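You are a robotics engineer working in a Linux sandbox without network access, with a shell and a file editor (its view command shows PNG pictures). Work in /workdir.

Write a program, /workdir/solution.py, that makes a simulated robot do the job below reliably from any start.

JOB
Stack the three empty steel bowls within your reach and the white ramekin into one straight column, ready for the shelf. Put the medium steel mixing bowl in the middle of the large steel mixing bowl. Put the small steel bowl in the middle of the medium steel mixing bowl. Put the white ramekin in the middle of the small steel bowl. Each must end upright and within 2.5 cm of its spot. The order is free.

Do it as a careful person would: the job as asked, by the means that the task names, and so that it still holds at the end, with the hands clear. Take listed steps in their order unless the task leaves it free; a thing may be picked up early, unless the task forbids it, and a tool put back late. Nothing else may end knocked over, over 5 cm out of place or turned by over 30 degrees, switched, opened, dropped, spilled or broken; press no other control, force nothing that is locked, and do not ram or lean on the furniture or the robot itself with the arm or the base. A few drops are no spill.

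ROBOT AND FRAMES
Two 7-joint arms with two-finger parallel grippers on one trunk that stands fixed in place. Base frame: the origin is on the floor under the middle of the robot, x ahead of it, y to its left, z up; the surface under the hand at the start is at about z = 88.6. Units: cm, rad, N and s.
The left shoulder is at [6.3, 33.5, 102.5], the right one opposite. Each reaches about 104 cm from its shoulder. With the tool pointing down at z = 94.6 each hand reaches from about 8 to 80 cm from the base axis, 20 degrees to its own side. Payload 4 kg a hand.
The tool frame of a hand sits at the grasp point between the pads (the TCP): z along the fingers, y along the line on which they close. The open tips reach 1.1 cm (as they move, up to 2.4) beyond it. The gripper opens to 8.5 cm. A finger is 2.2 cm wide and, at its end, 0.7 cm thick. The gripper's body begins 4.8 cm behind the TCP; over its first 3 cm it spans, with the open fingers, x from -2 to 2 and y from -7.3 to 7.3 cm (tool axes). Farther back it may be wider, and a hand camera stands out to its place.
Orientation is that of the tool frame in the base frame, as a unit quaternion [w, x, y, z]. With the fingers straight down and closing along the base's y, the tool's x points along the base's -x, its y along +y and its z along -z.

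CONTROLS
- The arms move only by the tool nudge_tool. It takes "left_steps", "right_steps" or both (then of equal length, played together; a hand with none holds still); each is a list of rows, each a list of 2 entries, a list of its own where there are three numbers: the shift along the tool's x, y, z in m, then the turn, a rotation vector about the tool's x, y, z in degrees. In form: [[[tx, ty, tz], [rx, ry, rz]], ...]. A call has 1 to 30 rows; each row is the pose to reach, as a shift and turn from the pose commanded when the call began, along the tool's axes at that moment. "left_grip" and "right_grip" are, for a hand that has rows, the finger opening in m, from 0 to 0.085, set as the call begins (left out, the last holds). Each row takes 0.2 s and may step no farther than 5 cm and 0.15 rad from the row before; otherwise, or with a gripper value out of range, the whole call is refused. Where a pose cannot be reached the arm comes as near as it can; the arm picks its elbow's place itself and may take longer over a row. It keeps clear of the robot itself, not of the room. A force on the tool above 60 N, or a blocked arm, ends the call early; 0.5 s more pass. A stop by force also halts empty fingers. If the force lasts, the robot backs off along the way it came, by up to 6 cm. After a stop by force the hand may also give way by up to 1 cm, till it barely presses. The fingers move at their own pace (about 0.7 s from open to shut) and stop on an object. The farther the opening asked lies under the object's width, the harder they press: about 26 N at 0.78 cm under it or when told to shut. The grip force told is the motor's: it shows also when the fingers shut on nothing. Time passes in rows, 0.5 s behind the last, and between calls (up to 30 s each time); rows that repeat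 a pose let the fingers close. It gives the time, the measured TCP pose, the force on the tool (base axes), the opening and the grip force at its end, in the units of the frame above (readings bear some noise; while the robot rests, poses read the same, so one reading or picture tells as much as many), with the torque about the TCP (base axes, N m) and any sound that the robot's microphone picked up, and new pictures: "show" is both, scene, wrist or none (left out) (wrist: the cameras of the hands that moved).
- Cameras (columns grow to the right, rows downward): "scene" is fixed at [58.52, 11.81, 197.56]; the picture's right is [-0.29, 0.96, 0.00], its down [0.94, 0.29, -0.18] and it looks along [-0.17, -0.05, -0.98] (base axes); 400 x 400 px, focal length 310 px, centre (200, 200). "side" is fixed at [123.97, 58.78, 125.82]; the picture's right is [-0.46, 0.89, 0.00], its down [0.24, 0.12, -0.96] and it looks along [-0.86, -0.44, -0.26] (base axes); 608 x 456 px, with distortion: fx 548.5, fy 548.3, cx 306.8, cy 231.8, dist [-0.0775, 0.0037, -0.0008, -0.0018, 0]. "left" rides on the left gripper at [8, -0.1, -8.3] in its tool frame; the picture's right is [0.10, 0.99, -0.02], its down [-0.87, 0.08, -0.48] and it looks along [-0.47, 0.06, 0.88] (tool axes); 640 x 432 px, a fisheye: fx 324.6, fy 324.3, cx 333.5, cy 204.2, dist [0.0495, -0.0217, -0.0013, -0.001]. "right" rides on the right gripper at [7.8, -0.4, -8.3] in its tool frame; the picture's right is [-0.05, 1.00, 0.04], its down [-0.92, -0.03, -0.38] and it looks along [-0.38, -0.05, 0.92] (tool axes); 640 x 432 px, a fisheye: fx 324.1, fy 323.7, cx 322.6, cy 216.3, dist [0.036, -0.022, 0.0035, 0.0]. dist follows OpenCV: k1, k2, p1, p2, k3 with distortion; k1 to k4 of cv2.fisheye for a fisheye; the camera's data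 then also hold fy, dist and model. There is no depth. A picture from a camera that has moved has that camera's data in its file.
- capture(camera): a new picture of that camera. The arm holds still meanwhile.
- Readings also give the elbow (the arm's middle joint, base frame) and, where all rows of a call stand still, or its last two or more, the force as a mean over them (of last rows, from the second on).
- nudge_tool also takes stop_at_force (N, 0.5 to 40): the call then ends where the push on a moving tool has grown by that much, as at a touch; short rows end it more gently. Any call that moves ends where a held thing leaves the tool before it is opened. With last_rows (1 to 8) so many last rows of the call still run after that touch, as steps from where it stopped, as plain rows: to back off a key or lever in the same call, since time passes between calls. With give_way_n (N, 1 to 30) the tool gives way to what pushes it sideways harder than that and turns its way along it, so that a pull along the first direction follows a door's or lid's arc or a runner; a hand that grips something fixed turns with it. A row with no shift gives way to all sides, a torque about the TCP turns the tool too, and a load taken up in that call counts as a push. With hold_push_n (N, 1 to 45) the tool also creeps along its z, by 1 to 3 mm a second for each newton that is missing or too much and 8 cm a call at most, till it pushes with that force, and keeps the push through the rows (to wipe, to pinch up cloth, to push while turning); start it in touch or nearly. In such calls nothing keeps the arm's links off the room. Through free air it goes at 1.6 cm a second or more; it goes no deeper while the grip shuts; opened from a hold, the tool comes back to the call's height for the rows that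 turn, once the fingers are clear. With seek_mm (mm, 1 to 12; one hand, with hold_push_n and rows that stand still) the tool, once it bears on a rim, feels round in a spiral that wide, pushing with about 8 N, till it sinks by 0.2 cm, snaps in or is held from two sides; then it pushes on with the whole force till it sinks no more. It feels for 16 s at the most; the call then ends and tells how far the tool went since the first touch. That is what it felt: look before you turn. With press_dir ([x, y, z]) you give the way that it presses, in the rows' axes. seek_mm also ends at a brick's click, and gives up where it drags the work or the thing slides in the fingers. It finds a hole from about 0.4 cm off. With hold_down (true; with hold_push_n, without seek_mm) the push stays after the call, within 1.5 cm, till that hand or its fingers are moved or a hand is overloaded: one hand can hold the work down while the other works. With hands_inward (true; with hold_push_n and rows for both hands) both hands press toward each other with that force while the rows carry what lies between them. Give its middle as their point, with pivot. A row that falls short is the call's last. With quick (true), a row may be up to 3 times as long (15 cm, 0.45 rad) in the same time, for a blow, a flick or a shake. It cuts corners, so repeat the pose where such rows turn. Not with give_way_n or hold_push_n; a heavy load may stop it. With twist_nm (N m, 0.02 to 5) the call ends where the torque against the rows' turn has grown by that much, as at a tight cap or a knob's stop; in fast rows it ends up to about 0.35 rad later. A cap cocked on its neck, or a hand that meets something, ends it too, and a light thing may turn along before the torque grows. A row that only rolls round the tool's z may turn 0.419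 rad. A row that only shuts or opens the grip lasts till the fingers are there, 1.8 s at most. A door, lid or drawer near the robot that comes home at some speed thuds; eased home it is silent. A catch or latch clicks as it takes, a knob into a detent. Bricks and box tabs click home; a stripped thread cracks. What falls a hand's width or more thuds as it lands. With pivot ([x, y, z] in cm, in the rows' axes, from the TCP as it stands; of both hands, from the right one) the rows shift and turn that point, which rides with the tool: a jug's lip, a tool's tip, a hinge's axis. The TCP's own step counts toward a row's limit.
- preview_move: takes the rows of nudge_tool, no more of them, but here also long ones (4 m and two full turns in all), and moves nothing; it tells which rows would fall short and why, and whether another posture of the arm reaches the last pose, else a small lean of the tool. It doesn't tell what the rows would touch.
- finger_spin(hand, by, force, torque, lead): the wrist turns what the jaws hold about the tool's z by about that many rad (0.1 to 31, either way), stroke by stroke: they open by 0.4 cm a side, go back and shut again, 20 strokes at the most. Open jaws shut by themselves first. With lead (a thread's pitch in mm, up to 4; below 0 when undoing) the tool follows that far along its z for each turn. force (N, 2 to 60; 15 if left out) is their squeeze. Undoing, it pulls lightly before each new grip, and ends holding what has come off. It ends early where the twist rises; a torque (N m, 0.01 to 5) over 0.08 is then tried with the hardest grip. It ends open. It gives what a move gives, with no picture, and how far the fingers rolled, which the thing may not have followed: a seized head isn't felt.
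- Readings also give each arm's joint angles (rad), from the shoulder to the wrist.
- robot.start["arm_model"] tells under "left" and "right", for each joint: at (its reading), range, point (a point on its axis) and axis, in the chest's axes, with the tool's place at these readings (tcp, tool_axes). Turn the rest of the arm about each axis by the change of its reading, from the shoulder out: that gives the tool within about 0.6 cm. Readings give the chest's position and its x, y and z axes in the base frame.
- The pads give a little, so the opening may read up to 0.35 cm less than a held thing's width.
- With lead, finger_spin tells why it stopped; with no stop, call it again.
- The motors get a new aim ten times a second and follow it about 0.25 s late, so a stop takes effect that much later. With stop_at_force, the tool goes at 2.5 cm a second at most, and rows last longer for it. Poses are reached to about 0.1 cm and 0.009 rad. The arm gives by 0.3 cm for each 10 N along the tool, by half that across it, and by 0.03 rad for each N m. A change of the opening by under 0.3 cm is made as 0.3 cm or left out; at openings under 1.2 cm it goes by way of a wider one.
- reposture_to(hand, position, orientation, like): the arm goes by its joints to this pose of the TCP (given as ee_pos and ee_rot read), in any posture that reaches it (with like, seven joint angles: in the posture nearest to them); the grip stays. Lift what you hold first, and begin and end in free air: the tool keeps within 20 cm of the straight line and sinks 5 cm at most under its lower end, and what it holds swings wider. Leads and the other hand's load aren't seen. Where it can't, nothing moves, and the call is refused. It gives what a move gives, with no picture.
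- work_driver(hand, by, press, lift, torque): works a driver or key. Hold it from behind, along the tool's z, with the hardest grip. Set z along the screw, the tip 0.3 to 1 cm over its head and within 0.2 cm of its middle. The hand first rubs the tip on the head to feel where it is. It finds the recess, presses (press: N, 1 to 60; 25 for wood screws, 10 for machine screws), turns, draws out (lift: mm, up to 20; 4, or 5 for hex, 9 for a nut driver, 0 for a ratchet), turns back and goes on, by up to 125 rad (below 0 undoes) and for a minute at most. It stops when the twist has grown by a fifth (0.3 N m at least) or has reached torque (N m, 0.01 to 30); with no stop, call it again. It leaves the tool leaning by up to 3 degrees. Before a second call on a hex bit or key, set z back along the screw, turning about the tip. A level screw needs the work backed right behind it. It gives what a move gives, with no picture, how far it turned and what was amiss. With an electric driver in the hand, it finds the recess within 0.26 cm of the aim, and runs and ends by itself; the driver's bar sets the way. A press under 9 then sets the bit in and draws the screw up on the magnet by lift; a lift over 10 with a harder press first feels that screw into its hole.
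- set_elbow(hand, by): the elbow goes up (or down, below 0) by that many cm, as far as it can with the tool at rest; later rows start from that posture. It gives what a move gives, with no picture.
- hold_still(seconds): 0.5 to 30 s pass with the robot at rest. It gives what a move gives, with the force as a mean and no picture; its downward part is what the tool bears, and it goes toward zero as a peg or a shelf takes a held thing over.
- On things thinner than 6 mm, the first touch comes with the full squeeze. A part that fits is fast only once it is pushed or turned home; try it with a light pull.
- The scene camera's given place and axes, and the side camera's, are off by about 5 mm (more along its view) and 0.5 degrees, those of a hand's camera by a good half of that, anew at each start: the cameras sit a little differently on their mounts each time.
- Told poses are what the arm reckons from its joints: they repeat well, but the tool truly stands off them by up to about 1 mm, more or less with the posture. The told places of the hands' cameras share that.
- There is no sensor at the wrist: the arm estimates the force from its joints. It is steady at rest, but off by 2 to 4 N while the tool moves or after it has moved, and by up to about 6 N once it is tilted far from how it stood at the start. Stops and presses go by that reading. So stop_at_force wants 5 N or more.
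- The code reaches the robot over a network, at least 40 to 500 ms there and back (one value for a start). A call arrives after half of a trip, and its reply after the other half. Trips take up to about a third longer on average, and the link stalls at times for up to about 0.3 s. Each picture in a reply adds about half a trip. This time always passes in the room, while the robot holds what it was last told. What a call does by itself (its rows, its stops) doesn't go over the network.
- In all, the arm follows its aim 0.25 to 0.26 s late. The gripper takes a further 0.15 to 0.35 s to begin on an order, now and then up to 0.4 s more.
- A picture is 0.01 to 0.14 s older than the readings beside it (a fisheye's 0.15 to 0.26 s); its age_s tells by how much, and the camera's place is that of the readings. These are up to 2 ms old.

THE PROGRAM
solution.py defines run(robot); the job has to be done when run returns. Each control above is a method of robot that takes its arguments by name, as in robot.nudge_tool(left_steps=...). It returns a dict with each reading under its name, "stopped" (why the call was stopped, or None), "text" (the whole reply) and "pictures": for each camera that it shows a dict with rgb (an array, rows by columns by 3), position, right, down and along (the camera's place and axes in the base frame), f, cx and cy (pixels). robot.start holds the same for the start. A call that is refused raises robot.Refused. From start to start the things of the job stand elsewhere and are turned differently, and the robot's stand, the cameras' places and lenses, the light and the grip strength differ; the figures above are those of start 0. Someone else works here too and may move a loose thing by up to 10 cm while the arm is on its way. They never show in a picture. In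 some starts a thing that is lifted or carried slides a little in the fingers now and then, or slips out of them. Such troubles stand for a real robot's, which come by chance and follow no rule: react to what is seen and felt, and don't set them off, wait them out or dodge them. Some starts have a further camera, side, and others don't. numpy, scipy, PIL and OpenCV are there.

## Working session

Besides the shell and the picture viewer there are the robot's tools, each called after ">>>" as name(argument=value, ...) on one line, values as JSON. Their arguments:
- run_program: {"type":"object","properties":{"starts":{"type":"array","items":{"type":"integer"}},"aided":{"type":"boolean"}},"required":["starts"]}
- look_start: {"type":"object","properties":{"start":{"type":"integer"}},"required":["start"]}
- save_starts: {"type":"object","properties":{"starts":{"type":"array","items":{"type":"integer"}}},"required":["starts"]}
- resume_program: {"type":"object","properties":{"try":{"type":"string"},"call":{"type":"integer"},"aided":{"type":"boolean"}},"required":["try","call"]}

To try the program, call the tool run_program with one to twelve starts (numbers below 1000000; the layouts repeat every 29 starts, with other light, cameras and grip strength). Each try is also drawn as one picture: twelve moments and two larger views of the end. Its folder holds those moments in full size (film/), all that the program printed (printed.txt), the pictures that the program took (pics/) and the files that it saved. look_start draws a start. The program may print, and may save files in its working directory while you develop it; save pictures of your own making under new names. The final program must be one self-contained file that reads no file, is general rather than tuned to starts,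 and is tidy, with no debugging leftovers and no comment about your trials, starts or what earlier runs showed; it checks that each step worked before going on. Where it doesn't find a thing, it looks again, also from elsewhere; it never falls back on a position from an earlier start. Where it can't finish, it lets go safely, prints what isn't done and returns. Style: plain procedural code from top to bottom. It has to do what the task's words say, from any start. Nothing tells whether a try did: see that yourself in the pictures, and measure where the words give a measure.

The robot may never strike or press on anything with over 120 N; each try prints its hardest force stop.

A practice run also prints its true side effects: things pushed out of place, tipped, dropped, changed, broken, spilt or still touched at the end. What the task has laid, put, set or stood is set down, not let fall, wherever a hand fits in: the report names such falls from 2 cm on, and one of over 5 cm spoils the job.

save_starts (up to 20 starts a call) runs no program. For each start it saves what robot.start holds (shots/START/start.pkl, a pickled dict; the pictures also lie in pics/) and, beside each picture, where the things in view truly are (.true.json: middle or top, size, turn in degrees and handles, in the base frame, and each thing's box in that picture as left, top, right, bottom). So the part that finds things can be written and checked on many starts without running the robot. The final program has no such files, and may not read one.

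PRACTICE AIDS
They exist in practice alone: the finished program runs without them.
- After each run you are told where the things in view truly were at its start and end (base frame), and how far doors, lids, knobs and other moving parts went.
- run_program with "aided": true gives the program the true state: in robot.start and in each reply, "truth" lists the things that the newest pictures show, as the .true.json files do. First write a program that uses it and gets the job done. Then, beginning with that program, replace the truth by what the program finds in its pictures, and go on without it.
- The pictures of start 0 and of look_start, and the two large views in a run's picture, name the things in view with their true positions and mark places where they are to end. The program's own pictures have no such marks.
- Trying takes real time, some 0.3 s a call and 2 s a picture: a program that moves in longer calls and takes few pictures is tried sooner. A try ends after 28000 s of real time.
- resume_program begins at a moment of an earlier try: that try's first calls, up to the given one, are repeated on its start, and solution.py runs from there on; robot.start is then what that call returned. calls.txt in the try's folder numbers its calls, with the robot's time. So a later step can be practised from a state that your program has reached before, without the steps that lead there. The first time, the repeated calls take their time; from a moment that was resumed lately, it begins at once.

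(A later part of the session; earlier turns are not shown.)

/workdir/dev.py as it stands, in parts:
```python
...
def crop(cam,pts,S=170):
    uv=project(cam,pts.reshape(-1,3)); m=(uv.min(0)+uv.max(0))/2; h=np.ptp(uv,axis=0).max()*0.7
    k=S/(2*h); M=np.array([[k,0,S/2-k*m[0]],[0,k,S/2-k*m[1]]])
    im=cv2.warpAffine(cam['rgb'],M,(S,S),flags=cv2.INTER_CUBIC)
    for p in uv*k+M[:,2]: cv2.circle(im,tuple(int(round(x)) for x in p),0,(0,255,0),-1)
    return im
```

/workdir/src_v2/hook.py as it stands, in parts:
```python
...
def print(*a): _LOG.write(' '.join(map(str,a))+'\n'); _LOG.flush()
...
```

View /workdir/runs/019_start116/film.png

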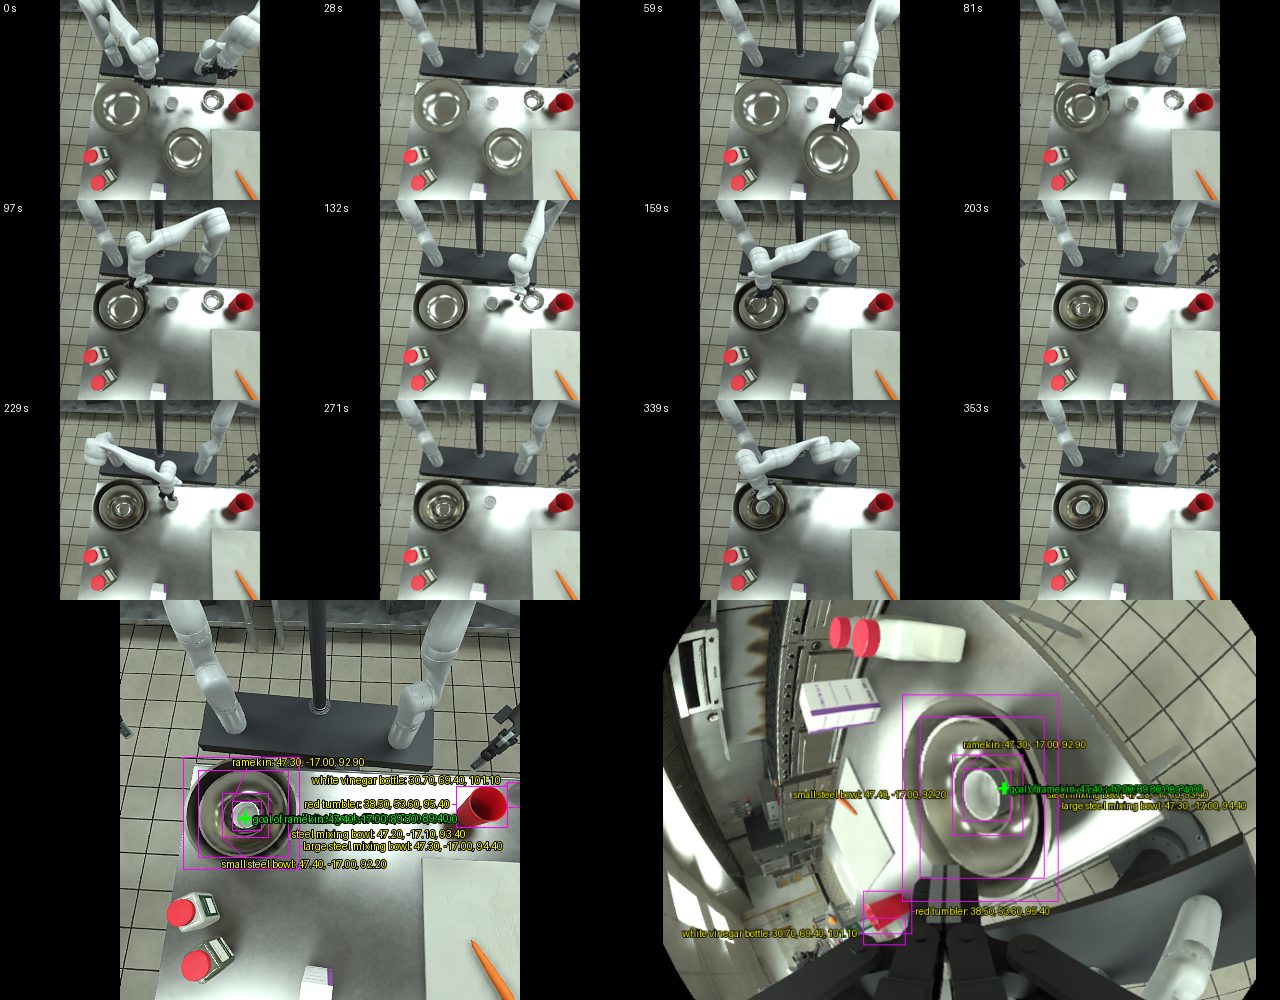

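View /workdir/runs/019_start127/film.png

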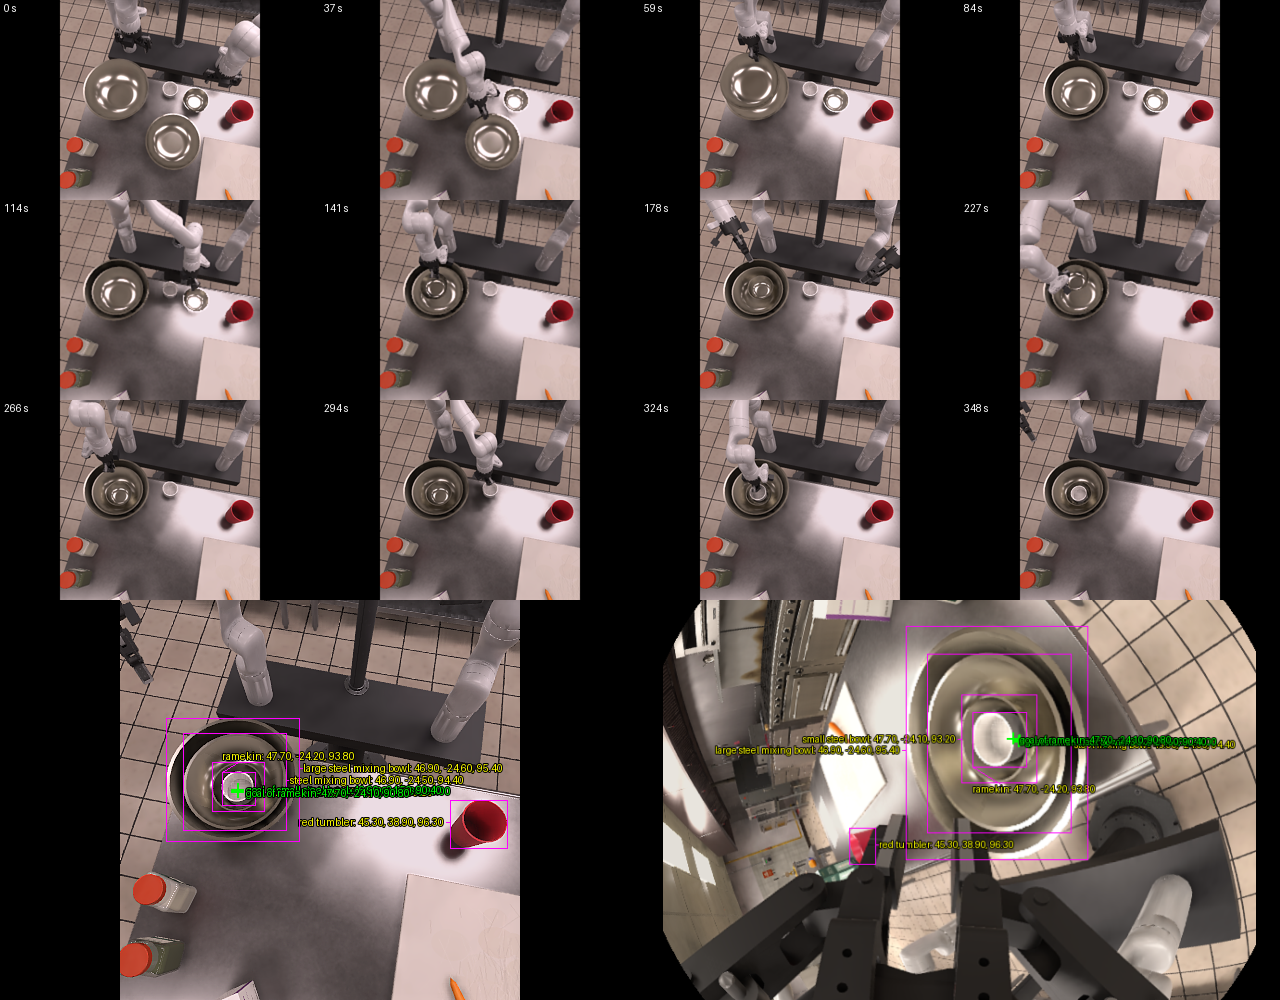

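View /workdir/runs/019_start124/film.png

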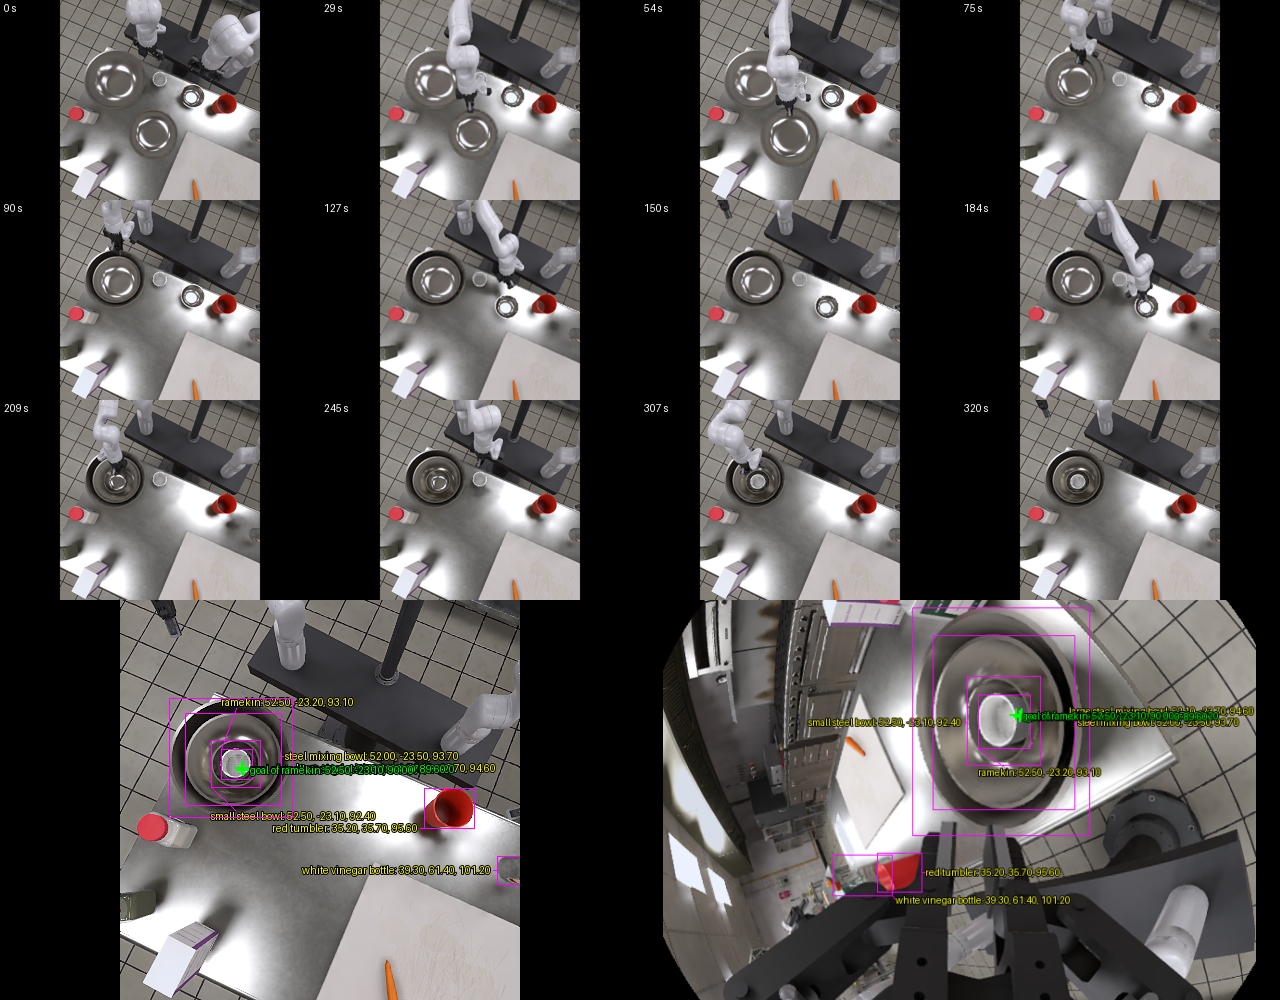

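```bash
cd /workdir && sed -n 330,993p solution.py
```

```text
def is_hidden(world, name, view, points):
    """Which of a thing's points lie behind the wall of another thing."""
    walls = np.vstack([np.empty((0, 3))] + other_walls(world, name)) - view["position"]
    rays = points - view["position"]
    lengths = np.linalg.norm(rays, axis=-1, keepdims=True)
    along = rays @ walls.T / lengths
    return (((walls ** 2).sum(1) - along ** 2 < 0.8 ** 2) & (along > 0) & (along < lengths - 1)).any(-1)


def air_under(world, name, rim):
    """How high a thing hangs over the counter or the larger bowls; also for arrays of rims."""
    points = shell(name, rim, 4, 16)
    floor = np.full(points.shape[:-1], world.counter_z)
    for other in NAMES[:NAMES.index(name)]:
        if other in world.rims and other not in world.unsettled and not is_held(world, other):
            bowl, shape = world.rims[other], SHAPES[other]
            out = (gap(points, bowl.centre) / bowl.scale - shape.foot) / (shape.inner - shape.foot)
            wall = bowl.centre[2] - bowl.scale * shape.height * np.sqrt(1 - np.clip(out, 0, 1) ** 2)
            over = (out < 1) & (gap(rim.centre, bowl.centre) < shape.inner)[..., None]
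            floor = np.where(over, np.maximum(floor, wall), floor)
    return (points[..., 2] - floor).min(-1)


def implausibility(world, name, rim):
    """A penalty for a thing that would be sunk into its support, or would float without a hand."""
    if not world.rims:
        return 0.0
    air = air_under(world, name, rim)
    floating = 0 if is_held(world, name) else np.clip(air - 1.5, 0, 1.5)
    return 0.15 * max(-air - 0.8, 0) + 0.1 * floating


def fit_rim(world, name, guess):
    """Fit a rim's place and tilt together with the cameras' mounting errors and the things' scales.

    The state holds those errors, then the rim's shift and turn, then a small free shift per view.
    The support tells how much of the outline the views agree on.
    """
    count, size = len(world.errors), 6 * len(CAMERAS) + NAMES.index(name)
    place, tilt = slice(count, count + 3), slice(count + 3, count + 6)
    spread = np.repeat([2.0, 0.06] + [0.12] * len(world.views), 3)
    prior = np.concatenate([world.errors, 0 * spread])
    stiffness = block_diag(np.linalg.inv(world.covariance), np.diag(spread ** -2))
    state, rim = prior, guess._replace(scale=1 + prior[size])
    hidden = [is_hidden(world, name, corrected(view, state), band(name, rim).mean(0)) for view in world.views]
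    for step, reach in enumerate((0.5, 0.4, 0.3, 0.2, 0.2, 0.12, 0.12, 0.08)):
        rings = band(name, rim)
        spokes = rings - rim.centre
        information, pull, shares = stiffness.copy(), stiffness @ (prior - state), []
        for i, view in enumerate(corrected(view, state) for view in world.views):
            own = slice(tilt.stop + 3 * i, tilt.stop + 3 * i + 3)
            lead = best_shift(view, rings, 0.5 + 2 * slop(world, view, rim.centre)) if step == 0 else 0 * UP
            miss, gradient, found = match_edges(view, rings + state[own] + lead, reach)
            found &= np.roll(found, 1, -1) & np.roll(found, -1, -1) & ~hidden[i]
            shares.append(facing(view, rim.centre, rim.axis) * found.mean() / (1 - 0.7 * hidden[i].mean()))
            jacobian = np.zeros(miss.shape + state.shape)
            jacobian[..., view["mount"]] = mount_jacobian(view, rings, gradient)
            jacobian[..., size] = (spokes * gradient).sum(-1)
            jacobian[..., place] = jacobian[..., own] = gradient
            jacobian[..., tilt] = np.cross(spokes, gradient)
            noise = 1.2 + 0.1 * zoom(view, rings)
            weight = np.clip(shares[-1] / 0.2 - 0.75, 0, 1) / (noise ** 2 + miss ** 2)
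            weighted = jacobian[found].T * weight[found]
            information += weighted @ jacobian[found]
            pull += weighted @ (miss + gradient @ lead)[found]
        state = state + np.linalg.solve(information, pull)
        rim = Rim(guess.centre + state[place], turn(state[tilt]) @ guess.axis, 1 + state[size])
    surprise = np.sqrt((state - prior) @ stiffness @ (state - prior))
    support = (np.sort(shares)[-3:] @ [0.25, 0.5, 0.3] - 0.05 * max(surprise - 4, 0)
               - implausibility(world, name, rim))
    return Fit(support, rim, state[:count], np.linalg.inv(information)[:count, :count])


def search_rim(world, name, centres, axes, tries):
    """The best of the fits that start from the most promising of many candidate circles."""
    scores = rough_scores(world, name, centres, axes)
    fits = []
    for _ in range(tries):
        best = np.argmax(scores)
        guess = Rim(centres[best], axes[best], 1.0)
        fits.append(fit_rim(world, name, guess))
        scores[rims_apart(name, Rim(centres, axes, 1.0), guess) < 2] = -1
    return max(fits, key=lambda fit: fit.support)


def search_upright(world, name):
    """Search the whole work area for the thing standing on the counter or in a bowl."""
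    centres = area_points(WORK_AREA, 1, world.counter_z + SHAPES[name].height + np.array([0.0, 1.8]))
    return search_rim(world, name, centres, np.tile(UP, (len(centres), 1)), 6)


def search_tilted(world, name):
    """Search round the thing's last place for it lying aslant on the counter or in a bowl."""
    centres, axes = [], []
    for _ in range(60):
        places = world.rims[name].centre + world.random.normal(size=(5000, 3)) * world.random.uniform(2, 12)
        axes.append(turn(world.random.normal(size=(5000, 3)) * world.random.uniform(0.1, 0.6)) @ UP)
        centres.append(places - np.outer(air_under(world, name, Rim(places, axes[-1], 1.0)) - 0.4, UP))
    return search_rim(world, name, np.vstack(centres), np.vstack(axes), 12)


def search_held(world, name):
    """Search for the held thing, which may have turned about the pinch point or slid a little."""
    guess, pinch = world.rims[name], tool_pose(world, world.held.hand).position
    scatter = world.random.uniform(0.2, 1, (20000, 1)) * world.random.normal(size=(2, 20000, 3))
    turns = turn(0.25 * scatter[0])
    centres = pinch + turns @ (guess.centre - pinch) + 0.6 * scatter[1]
    return search_rim(world, name, centres, turns @ guess.axis, 5)


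def red_things(world):
    """Points of the space over the counter taken up by red things, such as tumblers and jar caps."""
    (x0, y0), (x1, y1) = WORK_AREA
    grid = np.stack(np.meshgrid(np.arange(x0, x1), np.arange(y0, y1 + 20),
                                world.counter_z + np.arange(4.0, 28.0, 1.5)), -1)
    seen, red = np.zeros((2,) + grid.shape[:-1], int)
    for view in world.views:
        rgb = view["rgb"].astype(int)
        mask = rgb[..., 0] > 1.7 * rgb[..., 1:].max(-1) + 10
        rows, columns, inside = pixel_index(view, project(corrected(view, world.errors), grid))
        seen += inside
        red += inside & mask[rows, columns]
    solid = (red >= 3) | ((red == 2) & (seen == 2))
    return grid[np.cumsum(solid[..., ::-1], -1)[..., ::-1] > 0]


def support_needed(world, name, rim):
    last = world.rims.get(name)
    return TRACK_SUPPORT if last and rims_apart(name, rim, last) < 1.3 else FIND_SUPPORT


def locate(world, name):
    """The fit of a thing to the newest pictures, with a preference for its last place, or None."""
    fits = [search_held(world, name) if is_held(world, name) else search_upright(world, name)]
    last = world.rims.get(name)
    if last:
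        level = tilt_of(last.axis) < 0.1 and not is_held(world, name)
        fits.append(fit_rim(world, name, last._replace(axis=UP) if level else last))
    if name in world.unsettled:
        fits.append(search_tilted(world, name))
    best = max(fits, key=lambda fit: fit.support - support_needed(world, name, fit.rim) / 2)
    return best if best.support > support_needed(world, name, best.rim) else None


def look(world):
    """Take pictures with all cameras and update the rims; world.seen names those confirmed."""
    world.views = [make_view(camera, world.robot.capture(camera=camera)["pictures"][camera])
                   for camera in CAMERAS if camera in world.robot.start["pictures"]]
    world.seen = set()
    if world.held:
        world.rims[world.held.name] = rim_in_base(world.held.rim, tool_pose(world, world.held.hand))
    for name in NAMES:
        fit = locate(world, name)
        if fit:
            world.rims[name] = fit.rim
            world.seen.add(name)
            world.unsettled.discard(name)
        if fit and fit.support > FIND_SUPPORT:
            world.errors, world.covariance = fit.errors, fit.covariance + 0.002 * first_covariance()
            if name == NAMES[0]:
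                world.counter_z = foot_of(name, fit.rim)[2]
    if world.held:
        world.held.rim = rim_in_tool(world.rims[world.held.name], tool_pose(world, world.held.hand))


def first_covariance():
    """Uncertainty of the cameras' mounts and of the things' scales before anything is seen."""
    mounts = np.outer(list(CAMERAS.values()), np.repeat([0.5, 0.009], 3))
    return np.diag(np.append(mounts, [0.03] * len(NAMES)) ** 2)


# ---------------------------------------------------------------- moving the arms

def tool_pose(world, hand):
    axes = Rotation.from_quat(np.roll(world.readings[hand + "_ee_rot"], -1)).as_matrix()
    return Pose(np.array(world.readings[hand + "_ee_pos"], float), axes)


def is_held(world, name):
    return bool(world.held) and world.held.name == name


def measure_arm(start, hand):
    model = start["arm_model"][hand]
    points = np.array(model["point"] + [model["tcp"]])
    upper, fore, tool = np.linalg.norm(np.diff(points[1::2], axis=0), axis=1)
    shoulder = np.append(points[0, :2], points[1, 2]) + start["chest position"]
    return SimpleNamespace(shoulder=shoulder, upper=upper, fore=fore, tool=tool,
                           sense=np.sign(model["axis"][0][2]))


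def wrist_offset(arm, pose):
    return drawn_back(pose, arm.tool).position - arm.shoulder


def posture(arm, pose):
    """Approximate joint angles for a pose, with the elbow straight above the line to the wrist."""
    wrist = wrist_offset(arm, pose)
    elbow = np.arccos(np.clip((wrist @ wrist - arm.upper ** 2 - arm.fore ** 2)
                              / (2 * arm.upper * arm.fore), -1, 1))
    shoulder = (tilt_of(wrist / np.linalg.norm(wrist))
                - np.arctan2(arm.fore * np.sin(elbow), arm.upper + arm.fore * np.cos(elbow)))
    rest = (turn(bearing_of(wrist) * UP) @ turn([0, shoulder + elbow, 0])).T @ pose.axes
    return [arm.sense * bearing_of(wrist), shoulder, 0.0, elbow, -arm.sense * bearing_of(rest[:, 2]),
            tilt_of(rest[:, 2]), arm.sense * bearing_of(rest[2])]


def strain(arm, pose):
    """A cost that grows toward the arm's limits and is infinite beyond them."""
    stretch = np.linalg.norm(wrist_offset(arm, pose))
    bend, roll = np.abs(posture(arm, pose)[5:])
    used = np.array([(stretch - 62) / (MAX_STRETCH + 0.5 - 62), (36 - stretch) / 9,
                     (bend - 1.7) / 0.3, (roll - 1.7) / 0.8])
    return np.inf if used.max() > 1 else 4 * (np.maximum(used, 0) ** 2).sum()


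def within_reach(arm, pose):
    """The pose, moved level toward the shoulder as far as is needed to reach it."""
    wrist = wrist_offset(arm, pose)
    excess = np.hypot(*wrist[:2]) - np.sqrt(max(MAX_STRETCH ** 2 - wrist[2] ** 2, 0))
    return shifted(pose, -max(excess, 0) * unit(bearing_of(wrist)))


def path_between(arm, start, goal, shares, pivot):
    """Poses that carry the pivot (tool axes) straight, without rolling the wrist past its stop."""
    ends = []
    for pose in (start, goal):
        lean, plane = swing(-pose.axes[:, 2]), bearing_of(wrist_offset(arm, pose))
        heading = plane + wrap(bearing_of(turn(-lean) @ pose.axes[:, 0]) - plane)
        ends.append(np.concatenate([pose.position + pose.axes @ pivot, [heading], lean]))
    blends = ends[0] + np.outer(shares, ends[1] - ends[0])
    frames = [tool_axes(blend[3], blend[4:]) for blend in blends]
    return [Pose(blend[:3] - axes @ pivot, axes) for blend, axes in zip(blends, frames)]


def pose_error(a, b):
    return np.linalg.norm(a.position - b.position), Rotation.from_matrix(a.axes.T @ b.axes).magnitude()


def is_at(world, hand, pose, tolerance=1.2):
    distance, angle = pose_error(tool_pose(world, hand), pose)
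    return distance < tolerance and angle < 0.08


def is_pinching(world, hand):
    slipped = "left the tool" in str(world.readings["stopped"])
    return 0.1 < world.readings[hand + "_width"] < 3.0 and not slipped


def note_slip(world):
    """The held thing has left the fingers: it, and whatever it hit, has to be found anew."""
    held, world.held = world.held, None
    print(f"The {held.name} slipped out of the fingers.")
    world.rims[held.name] = rim_in_base(held.rim, tool_pose(world, held.hand))
    world.unsettled.add(held.name)
    world.seen = set()


def nudge(world, hand, poses, **options):
    """Play poses as the rows of one call; tells whether the hand came to the last, with its load."""
    here = tool_pose(world, hand)
    rows = [[((pose.position - here.position) @ here.axes / 100).tolist(),
             np.degrees(Rotation.from_matrix(here.axes.T @ pose.axes).as_rotvec()).tolist()]
            for pose in poses]
    try:
        world.readings.update(world.robot.nudge_tool(**{hand + "_steps": rows}, **options))
    except world.robot.Refused:
        world.readings["stopped"] = None
        return False
    if world.held and world.held.hand == hand and not is_pinching(world, hand):
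        note_slip(world)
        return False
    return not world.readings["stopped"] and is_at(world, hand, poses[-1])


def move(world, hand, goal, speed=20.0, pivot=0 * UP, **options):
    """Go to a pose with a soft start and stop (speed in cm/s); tells whether the hand arrived."""
    arm, start = world.arms[hand], tool_pose(world, hand)
    sketch = path_between(arm, start, goal, np.linspace(0, 1, 11), pivot)
    distance, angle = 10 * np.max([pose_error(a, b) for a, b in zip(sketch, sketch[1:])], 0)
    count = int(max(distance / (0.2 * speed), angle / (0.07 if world.held else 0.12))) + 1
    paces = np.convolve(np.ones(count), np.ones(3 if speed > 3 else 1))
    poses = path_between(arm, start, goal, np.cumsum(paces) / paces.sum(), pivot)
    return all(nudge(world, hand, poses[i:i + 30], **options) for i in range(0, len(poses), 30))


def set_opening(world, hand, opening):
    nudge(world, hand, [tool_pose(world, hand)], **{hand + "_grip": min(opening, 8.5) / 100})


def rise(world, hand, height):
    """Bring the hand up to at least this height over the counter."""
    here = tool_pose(world, hand)
    if here.position[2] < world.counter_z + height - 1:
        move(world, hand, within_reach(world.arms[hand], at_height(here, world.counter_z + height)))


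def reposture(world, hand, pose):
    """Go to a pose by the joints, ending with the elbow up; tells whether the hand arrived."""
    try:
        world.readings.update(world.robot.reposture_to(
            hand=hand, position=pose.position.tolist(),
< truncated lines 303-343 >
...m.scale)


def pinch_pose(rim, grip):
    """The tool astride the wall at the grip's bearing, with the camera to the grip's side."""
    tilted, tangent = turn(swing(rim.axis)), unit(grip.bearing + np.pi / 2)
    axes = tilted @ tool_axes(grip.bearing + grip.side * np.pi / 2, grip.pinch.lean * tangent)
    edge = rim.centre + grip.pinch.radius * rim.scale * tilted @ unit(grip.bearing)
    return drawn_back(Pose(edge, axes @ turn([0, grip.pinch.pitch, 0])), -grip.pinch.depth)


def approach(world, rim, grip):
    """The poses on the way to a pinch: hovering high, with the tips 2 cm short of the rim, and astride."""
    astride = pinch_pose(rim, grip)
    short = drawn_back(astride, grip.pinch.depth + FINGERTIP + 2)
    hover = within_reach(world.arms[grip.hand], at_height(short, world.counter_z + HOVER_HEIGHT))
    return hover, short, astride


def arrival(world, name, seat, grip):
    """The rim and the tool as the thing touches its seat, pinched on the side toward the shoulder."""
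    bearing = bearing_of(world.arms[grip.hand].shoulder - seat.centre)
    rim = tipped(name, seat, bearing)
    return rim, pinch_pose(rim, grip._replace(bearing=bearing))


def hand_spheres(opening):
    """The gripper and its camera as spheres in tool axes: x, y, z, radius."""
    half = opening / 2
    finger = ((half + 0.4, 1.6, 0.6), (half + 0.7, 0.0, 0.8), (half + 2.2, -2.8, 1.2),
              (half / 2 + 3.7, -5.0, 1.6), (half / 4 + 4.8, -7.5, 1.9))
    return np.array([[0, side * y, z, radius] for side in (1, -1) for y, z, radius in finger]
                    + [[8.5, 0, -9.5, 3.0], [-4.5, 0, -11, 2.5], [0, 0, -11, 4.5], [0, 0, -19, 5.0]])


def obstacles(world, name):
    """A search tree of points on everything but the named thing."""
    return cKDTree(np.vstack([world.clutter] + other_walls(world, name)))


def clearance(world, tree, poses, opening):
    """Least distance from the hand, on its way through the poses, to the obstacles and the counter."""
    spheres = hand_spheres(opening)
    stations = np.array([pose.position + spheres[:, :3] @ pose.axes.T for pose in poses])
    centres = np.linspace(stations[:-1], stations[1:], 20)
    distances = tree.query(centres, distance_upper_bound=10)[0]
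    return (np.minimum(distances, centres[..., 2] - world.counter_z + 3) - spheres[:, 3]).min()


def grip_cost(world, name, seat, grip, tree):
    """Grows with tight room, with strain on the arm at either end, and with earlier failures of the like."""
    arm, way = world.arms[grip.hand], approach(world, world.rims[name], grip)
    start, end = way[-1], arrival(world, name, seat, grip)[1]
    effort = (max(strain(arm, pose) for pose in way + (shifted(start, 7 * UP),))
              + max(strain(arm, shifted(end, z * UP)) for z in (0, SHAPES[base_of(name)].height + 1)))
    if np.isinf(effort):
        return np.inf
    room = clearance(world, tree, way, grip.pinch.opening)
    tightness = max(4 - room, 0) ** 2 + 30 * max(0.5 - room, 0) if room > grip.pinch.room else np.inf
    repeats = sum(max(1 - pose_error(start, failed)[1], 0) for failed in world.failures[name])
    return grip.cost + effort + tightness + 4 * repeats ** 2


def plan_grip(world, name, seat):
    """The best hand and place on the rim to take the thing to the seat, or None."""
    tree, grips = obstacles(world, name), []
    for hand, pinch, side, away in product(HANDS, PINCHES[name], (1, -1), np.radians(range(-180, 180, 15))):
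        bearing = bearing_of(world.arms[hand].shoulder - world.rims[name].centre) + away
        grip = Grip(pinch.cost + 0.5 * away ** 2, hand, pinch, bearing, side)
        grips.append(grip._replace(cost=grip_cost(world, name, seat, grip, tree)))
    return min(grips) if np.isfinite(min(grips).cost) else None


def free_spot(world, name):
    """Where the thing's rim would be on the roomiest piece of counter that both hands reach."""
    scale = world.rims[name].scale
    spots = area_points(SHARED_AREA, 2, world.counter_z + SHAPES[name].height * scale)
    room = np.min([obstacles(world, name).query(spots)[0]]
                  + [gap(spots, rim.centre) - SHAPES[other].outer
                     for other, rim in world.rims.items() if other != name], 0)
    merit = np.minimum(room - SHAPES[name].outer, 7) - 0.05 * gap(spots, spots.mean(0))
    return Rim(spots[np.argmax(merit)], UP, scale)


# ---------------------------------------------------------------- the steps of the job

def survey(world):
    """Look with both hands high and clear; from other places too, if a thing is missing or seems amiss."""
    for x, y in WATCH_PLACES:
        for hand in HANDS:
            watch(world, hand, x, y)
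        seen_before = world.seen
        look(world)
        world.seen |= seen_before
        world.unsettled = set(world.rims) - world.seen
        if len(world.seen) == len(NAMES) and all(is_placed(world, name) for name in world.seated):
            break
    world.clutter = red_things(world)


def stays(world, name):
    """Look again; tells whether the thing is still about where it was."""
    before = world.rims[name].centre
    look(world)
    return name in world.seen and np.linalg.norm(world.rims[name].centre - before) < 2


def pick(world, name, grip):
    """Come down on the rim in stages, looking at each, and pinch it; tells whether it is held."""
    hand = grip.hand
    hover = approach(world, world.rims[name], grip)[0]
    if not (move(world, hand, hover, **{hand + "_grip": grip.pinch.opening / 100}) and stays(world, name)):
        return False
    short = approach(world, world.rims[name], grip)[1]
    if not (move(world, hand, short, speed=5, stop_at_force=10) and stays(world, name)):
        return False
    short, astride = approach(world, world.rims[name], grip)[1:]
    if move(world, hand, drawn_back(short, -1), speed=5):
        move(world, hand, astride, speed=2.5, stop_at_force=8)
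    if not is_at(world, hand, astride, 0.7):
        return False
    set_opening(world, hand, 0)
    if not is_pinching(world, hand):
        set_opening(world, hand, grip.pinch.opening)
        return False
    rim = rim_in_tool(world.rims[name], astride)
    world.held = SimpleNamespace(name=name, hand=hand, rim=rim, first_rim=rim)
    return True


def hold_is_sound(held):
    """Tells whether the held thing has neither sagged nor slid far toward the fingertips."""
    edges = [band(held.name, rim)[1] for rim in (held.first_rim, held.rim)]
    first, now = (FINGERTIP - edge[np.argmin(np.linalg.norm(edge, axis=1)), 2] for edge in edges)
    return now > 0.68 * first and held.rim.axis @ held.first_rim.axis > np.cos(MAX_SAG)


def with_bottom_at(held, pose, z):
    """The pose, raised or lowered so that the held thing's lowest point is at z."""
    return shifted(pose, (z - bottom_of(held.name, rim_in_base(held.rim, pose))) * UP)


def seating_pose(world, grip, spot):
    """The tool pose that sets the thing, as it now sits in the fingers, in its base or on a spot."""
    held = world.held
    rim, pose = arrival(world, held.name, spot or seat_of(world, held.name), grip)
    twist = np.cross(pose.axes @ held.rim.axis, rim.axis)
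    axes = turn(twist * MAX_SAG / max(np.linalg.norm(twist), MAX_SAG)) @ pose.axes
    pose = Pose(foot_of(held.name, rim) - axes @ foot_of(held.name, held.rim), axes)
    return with_bottom_at(held, pose, bottom_of(held.name, rim))


def carry(world, pose, speed, **options):
    """Move the held thing with its middle on a straight line; tells whether it arrived in the hand."""
    return bool(world.held) and move(world, world.held.hand, pose, speed, world.held.rim.centre, **options)


def carry_above(world, pose, z, speed):
    """Bring the held thing above the pose, with its lowest point at z."""
    held = world.held
    if not held:
        return False
    return carry(world, within_reach(world.arms[held.hand], with_bottom_at(held, pose, z)), speed)


def carrying_height(world, name, seat):
    """The z at which the thing's bottom clears the large bowl and the clutter on its way."""
    way = np.linspace(world.rims[name].centre, seat.centre, 30)
    near = gap(world.clutter[:, None], way).min(1) < SHAPES[name].outer + 1
    return 3 + world.clutter[near, 2].max(initial=world.rims[NAMES[0]].centre[2])


def lift(world, name, z):
    """Ease the held thing out from under any overhanging rim, then raise its bottom to z."""
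    rim, pose = world.rims[name], tool_pose(world, world.held.hand)
    for other, bowl in world.rims.items():
        overlap = SHAPES[name].outer + SHAPES[other].outer + 0.5 - gap(rim.centre, bowl.centre)
        if overlap > 0 and bowl.centre[2] > rim.centre[2] + 1 and not lies_in(world, name, other):
            pose = shifted(pose, overlap * unit(bearing_of(rim.centre - bowl.centre)) + UP)
            carry(world, pose, 3)
    return carry_above(world, pose, z, 8)


def touch_down(world, pose):
    """Lower the held thing slowly through the pose; tells whether it came to rest near it."""
    if carry(world, shifted(pose, 1.2 * UP), 2.5, stop_at_force=8):
        carry(world, shifted(pose, -2.5 * UP), 0.8, stop_at_force=5)
    return (bool(world.held and world.readings["stopped"])
            and tool_pose(world, world.held.hand).position[2] < pose.position[2] + 2.2)


def place(world, grip, spot, z):
    """Carry the held thing over and lower it in stages, looking at each; tells whether it rests."""
    name = world.held.name
    if not carry_above(world, seating_pose(world, grip, spot), z, 14):
        return False
    look(world)
    pose = seating_pose(world, grip, spot)
    if not carry_above(world, pose, z, 8):
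        return False
    for height in (SHAPES[base_of(name)].height + 1, 2.5):
        if not carry(world, shifted(pose, height * UP), 5, stop_at_force=9):
            return False
    look(world)
    final = seating_pose(world, grip, spot)
    return gap(final.position, pose.position) < 2.5 and touch_down(world, final)


def deliver(world, name, grip, spot):
    """Set the held thing down in its base, or on the spot if given; tells whether it rests there.

    It goes back to where it stood if it sits badly in the fingers or cannot be placed.
    """
    start, floor = tool_pose(world, grip.hand), bottom_of(name, world.rims[name])
    z = carrying_height(world, name, spot or seat_of(world, name))
    if lift(world, name, z):
        look(world)
        worth_trying = hold_is_sound(world.held) or len(world.failures[name]) >= 3
        for _ in range(3 if worth_trying else 0):
            if place(world, grip, spot, z):
                return True
            if not carry_above(world, tool_pose(world, grip.hand), z, 8):
                break
    carry_above(world, start, z, 10)
    for _ in range(3):
        if not world.held or touch_down(world, with_bottom_at(world.held, start, floor)):
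            break
    return False


def let_go(world, hand):
    """Open a little, draw the fingers off the wall and rise."""
    if world.held:
        world.held = None
        set_opening(world, hand, world.readings[hand + "_width"] + 1)
    move(world, hand, within_reach(world.arms[hand], drawn_back(tool_pose(world, hand), 5.5)), speed=3)
    rise(world, hand, HOVER_HEIGHT)


def transfer(world, name, spot=None):
    """Try once to move a thing to its base or to a spot; tells whether there was a way to try."""
    source, seat = world.rims[name], spot or seat_of(world, name)
    grip = plan_grip(world, name, seat)
    if not grip:
        return False
    idle = next(hand for hand in HANDS if hand != grip.hand)
    x, y = WATCH_PLACES[0]
    work_y = max(HANDS[idle] * rim.centre[1] for rim in (source, seat))
    if not any(watch(world, idle, x, max(y, work_y + margin)) for margin in (30, 22)):
        return False
    world.seated.discard(name)
    if pick(world, name, grip) and deliver(world, name, grip, spot):
        world.rims[name] = spot or seat_of(world, name)
        if not spot:
            world.seated.add(name)
    else:
        world.failures[name].append(pinch_pose(source, grip))
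    let_go(world, grip.hand)
    if name not in world.unsettled:
        look(world)
    return True


def lies_in(world, name, other):
    return gap(world.rims[name].centre, world.rims[other].centre) < SHAPES[other].inner


def is_placed(world, name):
    """Tells whether the thing is seen to stand upright in the middle of its base."""
    if not {name, base_of(name)} <= world.seen:
        return False
    rim, seat = world.rims[name], seat_of(world, name)
    return (gap(foot_of(name, rim), seat.centre) < MAX_OFFSET and tilt_of(rim.axis) < MAX_TILT
            and abs(rim.centre[2] - seat.centre[2]) < 2.5)


def advance(world):
    """Move the next thing, or first clear away what lies in it or in its base; tells if a move was made."""
    name = next((name for name in SEATINGS if not is_placed(world, name)), None)
    if not name:
        return False
    bowls = {name, base_of(name)} & world.seen
    in_the_way = [other for other in NAMES[NAMES.index(name) + 1:]
                  if other in world.seen and any(lies_in(world, other, bowl) for bowl in bowls)]
    if len(bowls) < 2 and world.seated.issuperset(in_the_way):
        return False
    if in_the_way:
        heights = {each: foot_of(each, world.rims[each])[2] + NAMES.index(each)
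                   for each in in_the_way + [name] if each in world.seen}
        name = max(heights, key=heights.get)
    elif transfer(world, name):
        return True
    return transfer(world, name, free_spot(world, name))


def run(robot):
    world = SimpleNamespace(
        robot=robot,
        readings=dict(robot.start),
        arms={hand: measure_arm(robot.start, hand) for hand in HANDS},
        random=np.random.default_rng(0),
        views=[],                                      # the newest pictures
        errors=np.zeros(len(first_covariance())),      # of the cameras' mounts and the things' scales
        covariance=first_covariance(),
        counter_z=ROUGH_COUNTER_Z,
        clutter=np.empty((0, 3)),                      # points on other things to keep off
        rims={},                                       # where each thing was last known to be
        seen=set(),                                    # the things confirmed since the last move of one
        unsettled=set(),                               # those that may lie aslant
        seated=set(),                                  # those set down in their bases
        held=None,
        failures={name: [] for name in NAMES})         # the pinch poses that did not work
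    survey(world)
    for _ in range(MAX_TRANSFERS):
        if not advance(world):
            break
        survey(world)
    undone = [name for name in SEATINGS if not is_placed(world, name)]
    for name in undone:
        print(f"Not done: the {name} is not seen to stand in the middle of the {base_of(name)}.")
    if not undone:
        print("Done: the bowls and the ramekin stand in one column.")
```

```bash
cd /workdir && ls runs/019_start127 && ls runs/019_start127/pics | head -20 && ls runs/019_start127/pics | wc -l && cut -c1-170 runs/019_start127/calls.txt | sed -n 70,150p; cat build.sh; cat lg
```

```text
calls.txt
film
film.png
pics
printed.txt
solution.py
000_left.json
000_left.png
000_right.json
000_right.png
000_scene.json
000_scene.png
000_side.json
000_side.png
007_scene.json
007_scene.png
008_side.json
008_side.png
009_left.json
009_left.png
010_right.json
010_right.png
013_scene.json
013_scene.png
014_side.json
014_side.png
264
70 126.8 s capture
71 127.1 s capture
72 133.6 s nudge_tool
73 133.8 s capture
74 134.0 s capture
75 134.3 s capture
76 134.5 s capture
77 138.7 s nudge_tool
78 141.0 s nudge_tool
79 144.7 s nudge_tool
80 144.9 s capture
81 145.1 s capture
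82 145.4 s capture
83 145.6 s capture
84 150.0 s nudge_tool
85 152.8 s nudge_tool
86 154.0 s nudge_tool
87 156.6 s nudge_tool
88 158.3 s nudge_tool
89 158.4 s capture
90 158.6 s capture
91 158.9 s capture
92 159.2 s capture
93 164.0 s nudge_tool
94 169.7 s nudge_tool
95 169.8 s capture
96 170.0 s capture
97 170.3 s capture
98 170.6 s capture
99 175.9 s nudge_tool
100 177.9 s nudge_tool
101 178.1 s capture
102 178.3 s capture
103 178.6 s capture
104 178.9 s capture
105 183.8 s nudge_tool
106 185.7 s nudge_tool
107 185.8 s capture
108 186.1 s capture
109 186.3 s capture
110 186.6 s capture
111 192.1 s nudge_tool
112 194.6 s nudge_tool
113 194.7 s capture
114 194.9 s capture
115 195.2 s capture
116 195.5 s capture
117 200.8 s nudge_tool
118 205.4 s nudge_tool
119 205.5 s capture
120 205.8 s capture
121 206.0 s capture
122 206.3 s capture
123 215.7 s nudge_tool
124 215.8 s capture
125 216.1 s capture
126 216.4 s capture
127 216.6 s capture
128 221.0 s nudge_tool
129 222.8 s nudge_tool
130 224.4 s nudge_tool
131 227.2 s nudge_tool
132 227.4 s capture
133 227.6 s capture
134 227.9 s capture
135 228.2 s capture
136 237.8 s nudge_tool
137 239.8 s nudge_tool
138 239.9 s capture
139 240.2 s capture
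140 240.4 s capture
141 240.7 s capture
142 245.1 s nudge_tool
143 247.4 s nudge_tool
144 251.3 s nudge_tool
145 251.4 s capture
146 251.7 s capture
147 251.9 s capture
148 252.2 s capture
149 255.8 s nudge_tool
150 260.0 s nudge_tool
cat src/a_head.py src/b_see.py src/c_move.py src/d_job.py > core.py
if [ "$1" = final ]; then cp core.py solution.py; else cat core.py src/hook.py $2 > solution.py; fi
python3 -c "import core"
sed -e 's/ q \[[^]]*\]//' -e 's/nudge //' -e "s/{'stop_at_force': \([0-9]*\)}/S\1/" -e 's/(.* hand): the force on the tool changed.*//' $1/log.txt | sed -n "$2" | cut -c1-215
```

```bash
cd /workdir && python3 - <<'E'
from PIL import Image
import glob
d='runs/019_start127/pics/'
sc=sorted(glob.glob(d+'*_scene.png'))
sel=[s for s in sc if int(s.split('/')[-1][:3]) in (80,89,95,113)]+[s for s in sc if 150<int(s.split('/')[-1][:3])<168]
print(sel)
out=Image.new('RGB',(3*450,2*450))
for i,s in enumerate(sel[:6]):
    out.paste(Image.open(s).crop((35,105,185,255)).resize((450,450),Image.BICUBIC),((i%3)*450,(i//3)*450))
out.save('reseat127.png')
E
```

```text
['runs/019_start127/pics/154_scene.png', 'runs/019_start127/pics/161_scene.png']
```

View /workdir/reseat127.png

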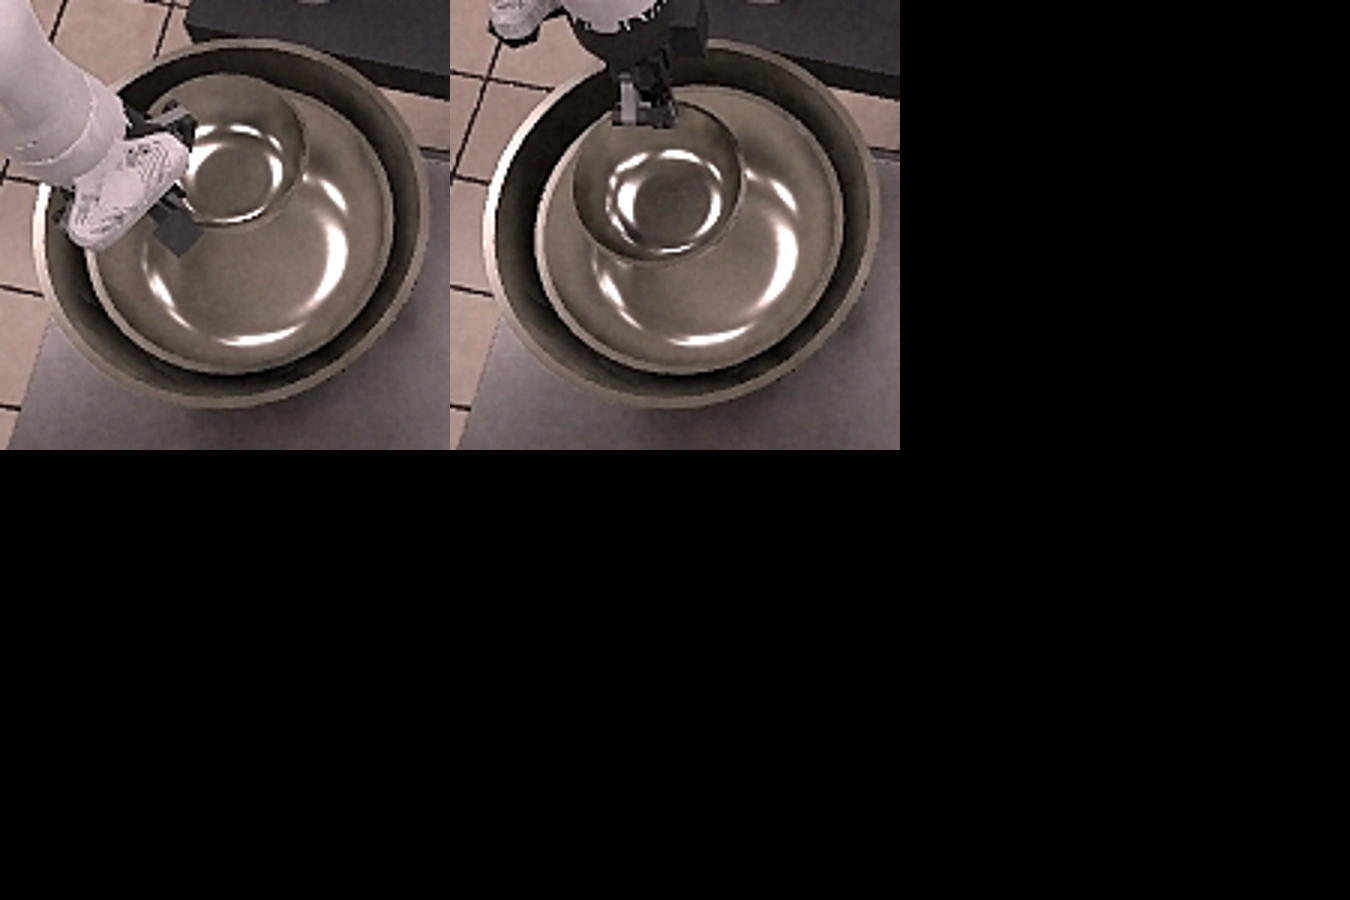

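```bash
cd /workdir && python3 - <<'E'
from PIL import Image, ImageDraw
import glob
def frames(run):
    sc=sorted(glob.glob(run+'/pics/*_scene.png'))[1:]
    calls=[l.split() for l in open(run+'/calls.txt')]
    caps=[c for c in calls if c[-1]=='capture'][::4]
    return list(zip(caps,sc))
fr=[(c,s) for c,s in frames('runs/019_start127') if int(c[0]) in (80,89,95,113)]
fr+= [(c,s) for c,s in frames('runs/019_start127') if 150<int(c[0])<168][:2]
out=Image.new('RGB',(3*450,2*450))
for i,(c,s) in enumerate(fr):
    im=Image.open(s).crop((35,105,185,255)).resize((450,450),Image.BICUBIC)
    ImageDraw.Draw(im).text((5,435),' '.join(c[:3])+' '+s[-13:],fill=(255,255,0))
    out.paste(im,((i%3)*450,(i//3)*450))
out.save('reseat127b.png')
E
```

```text
(no output)
```

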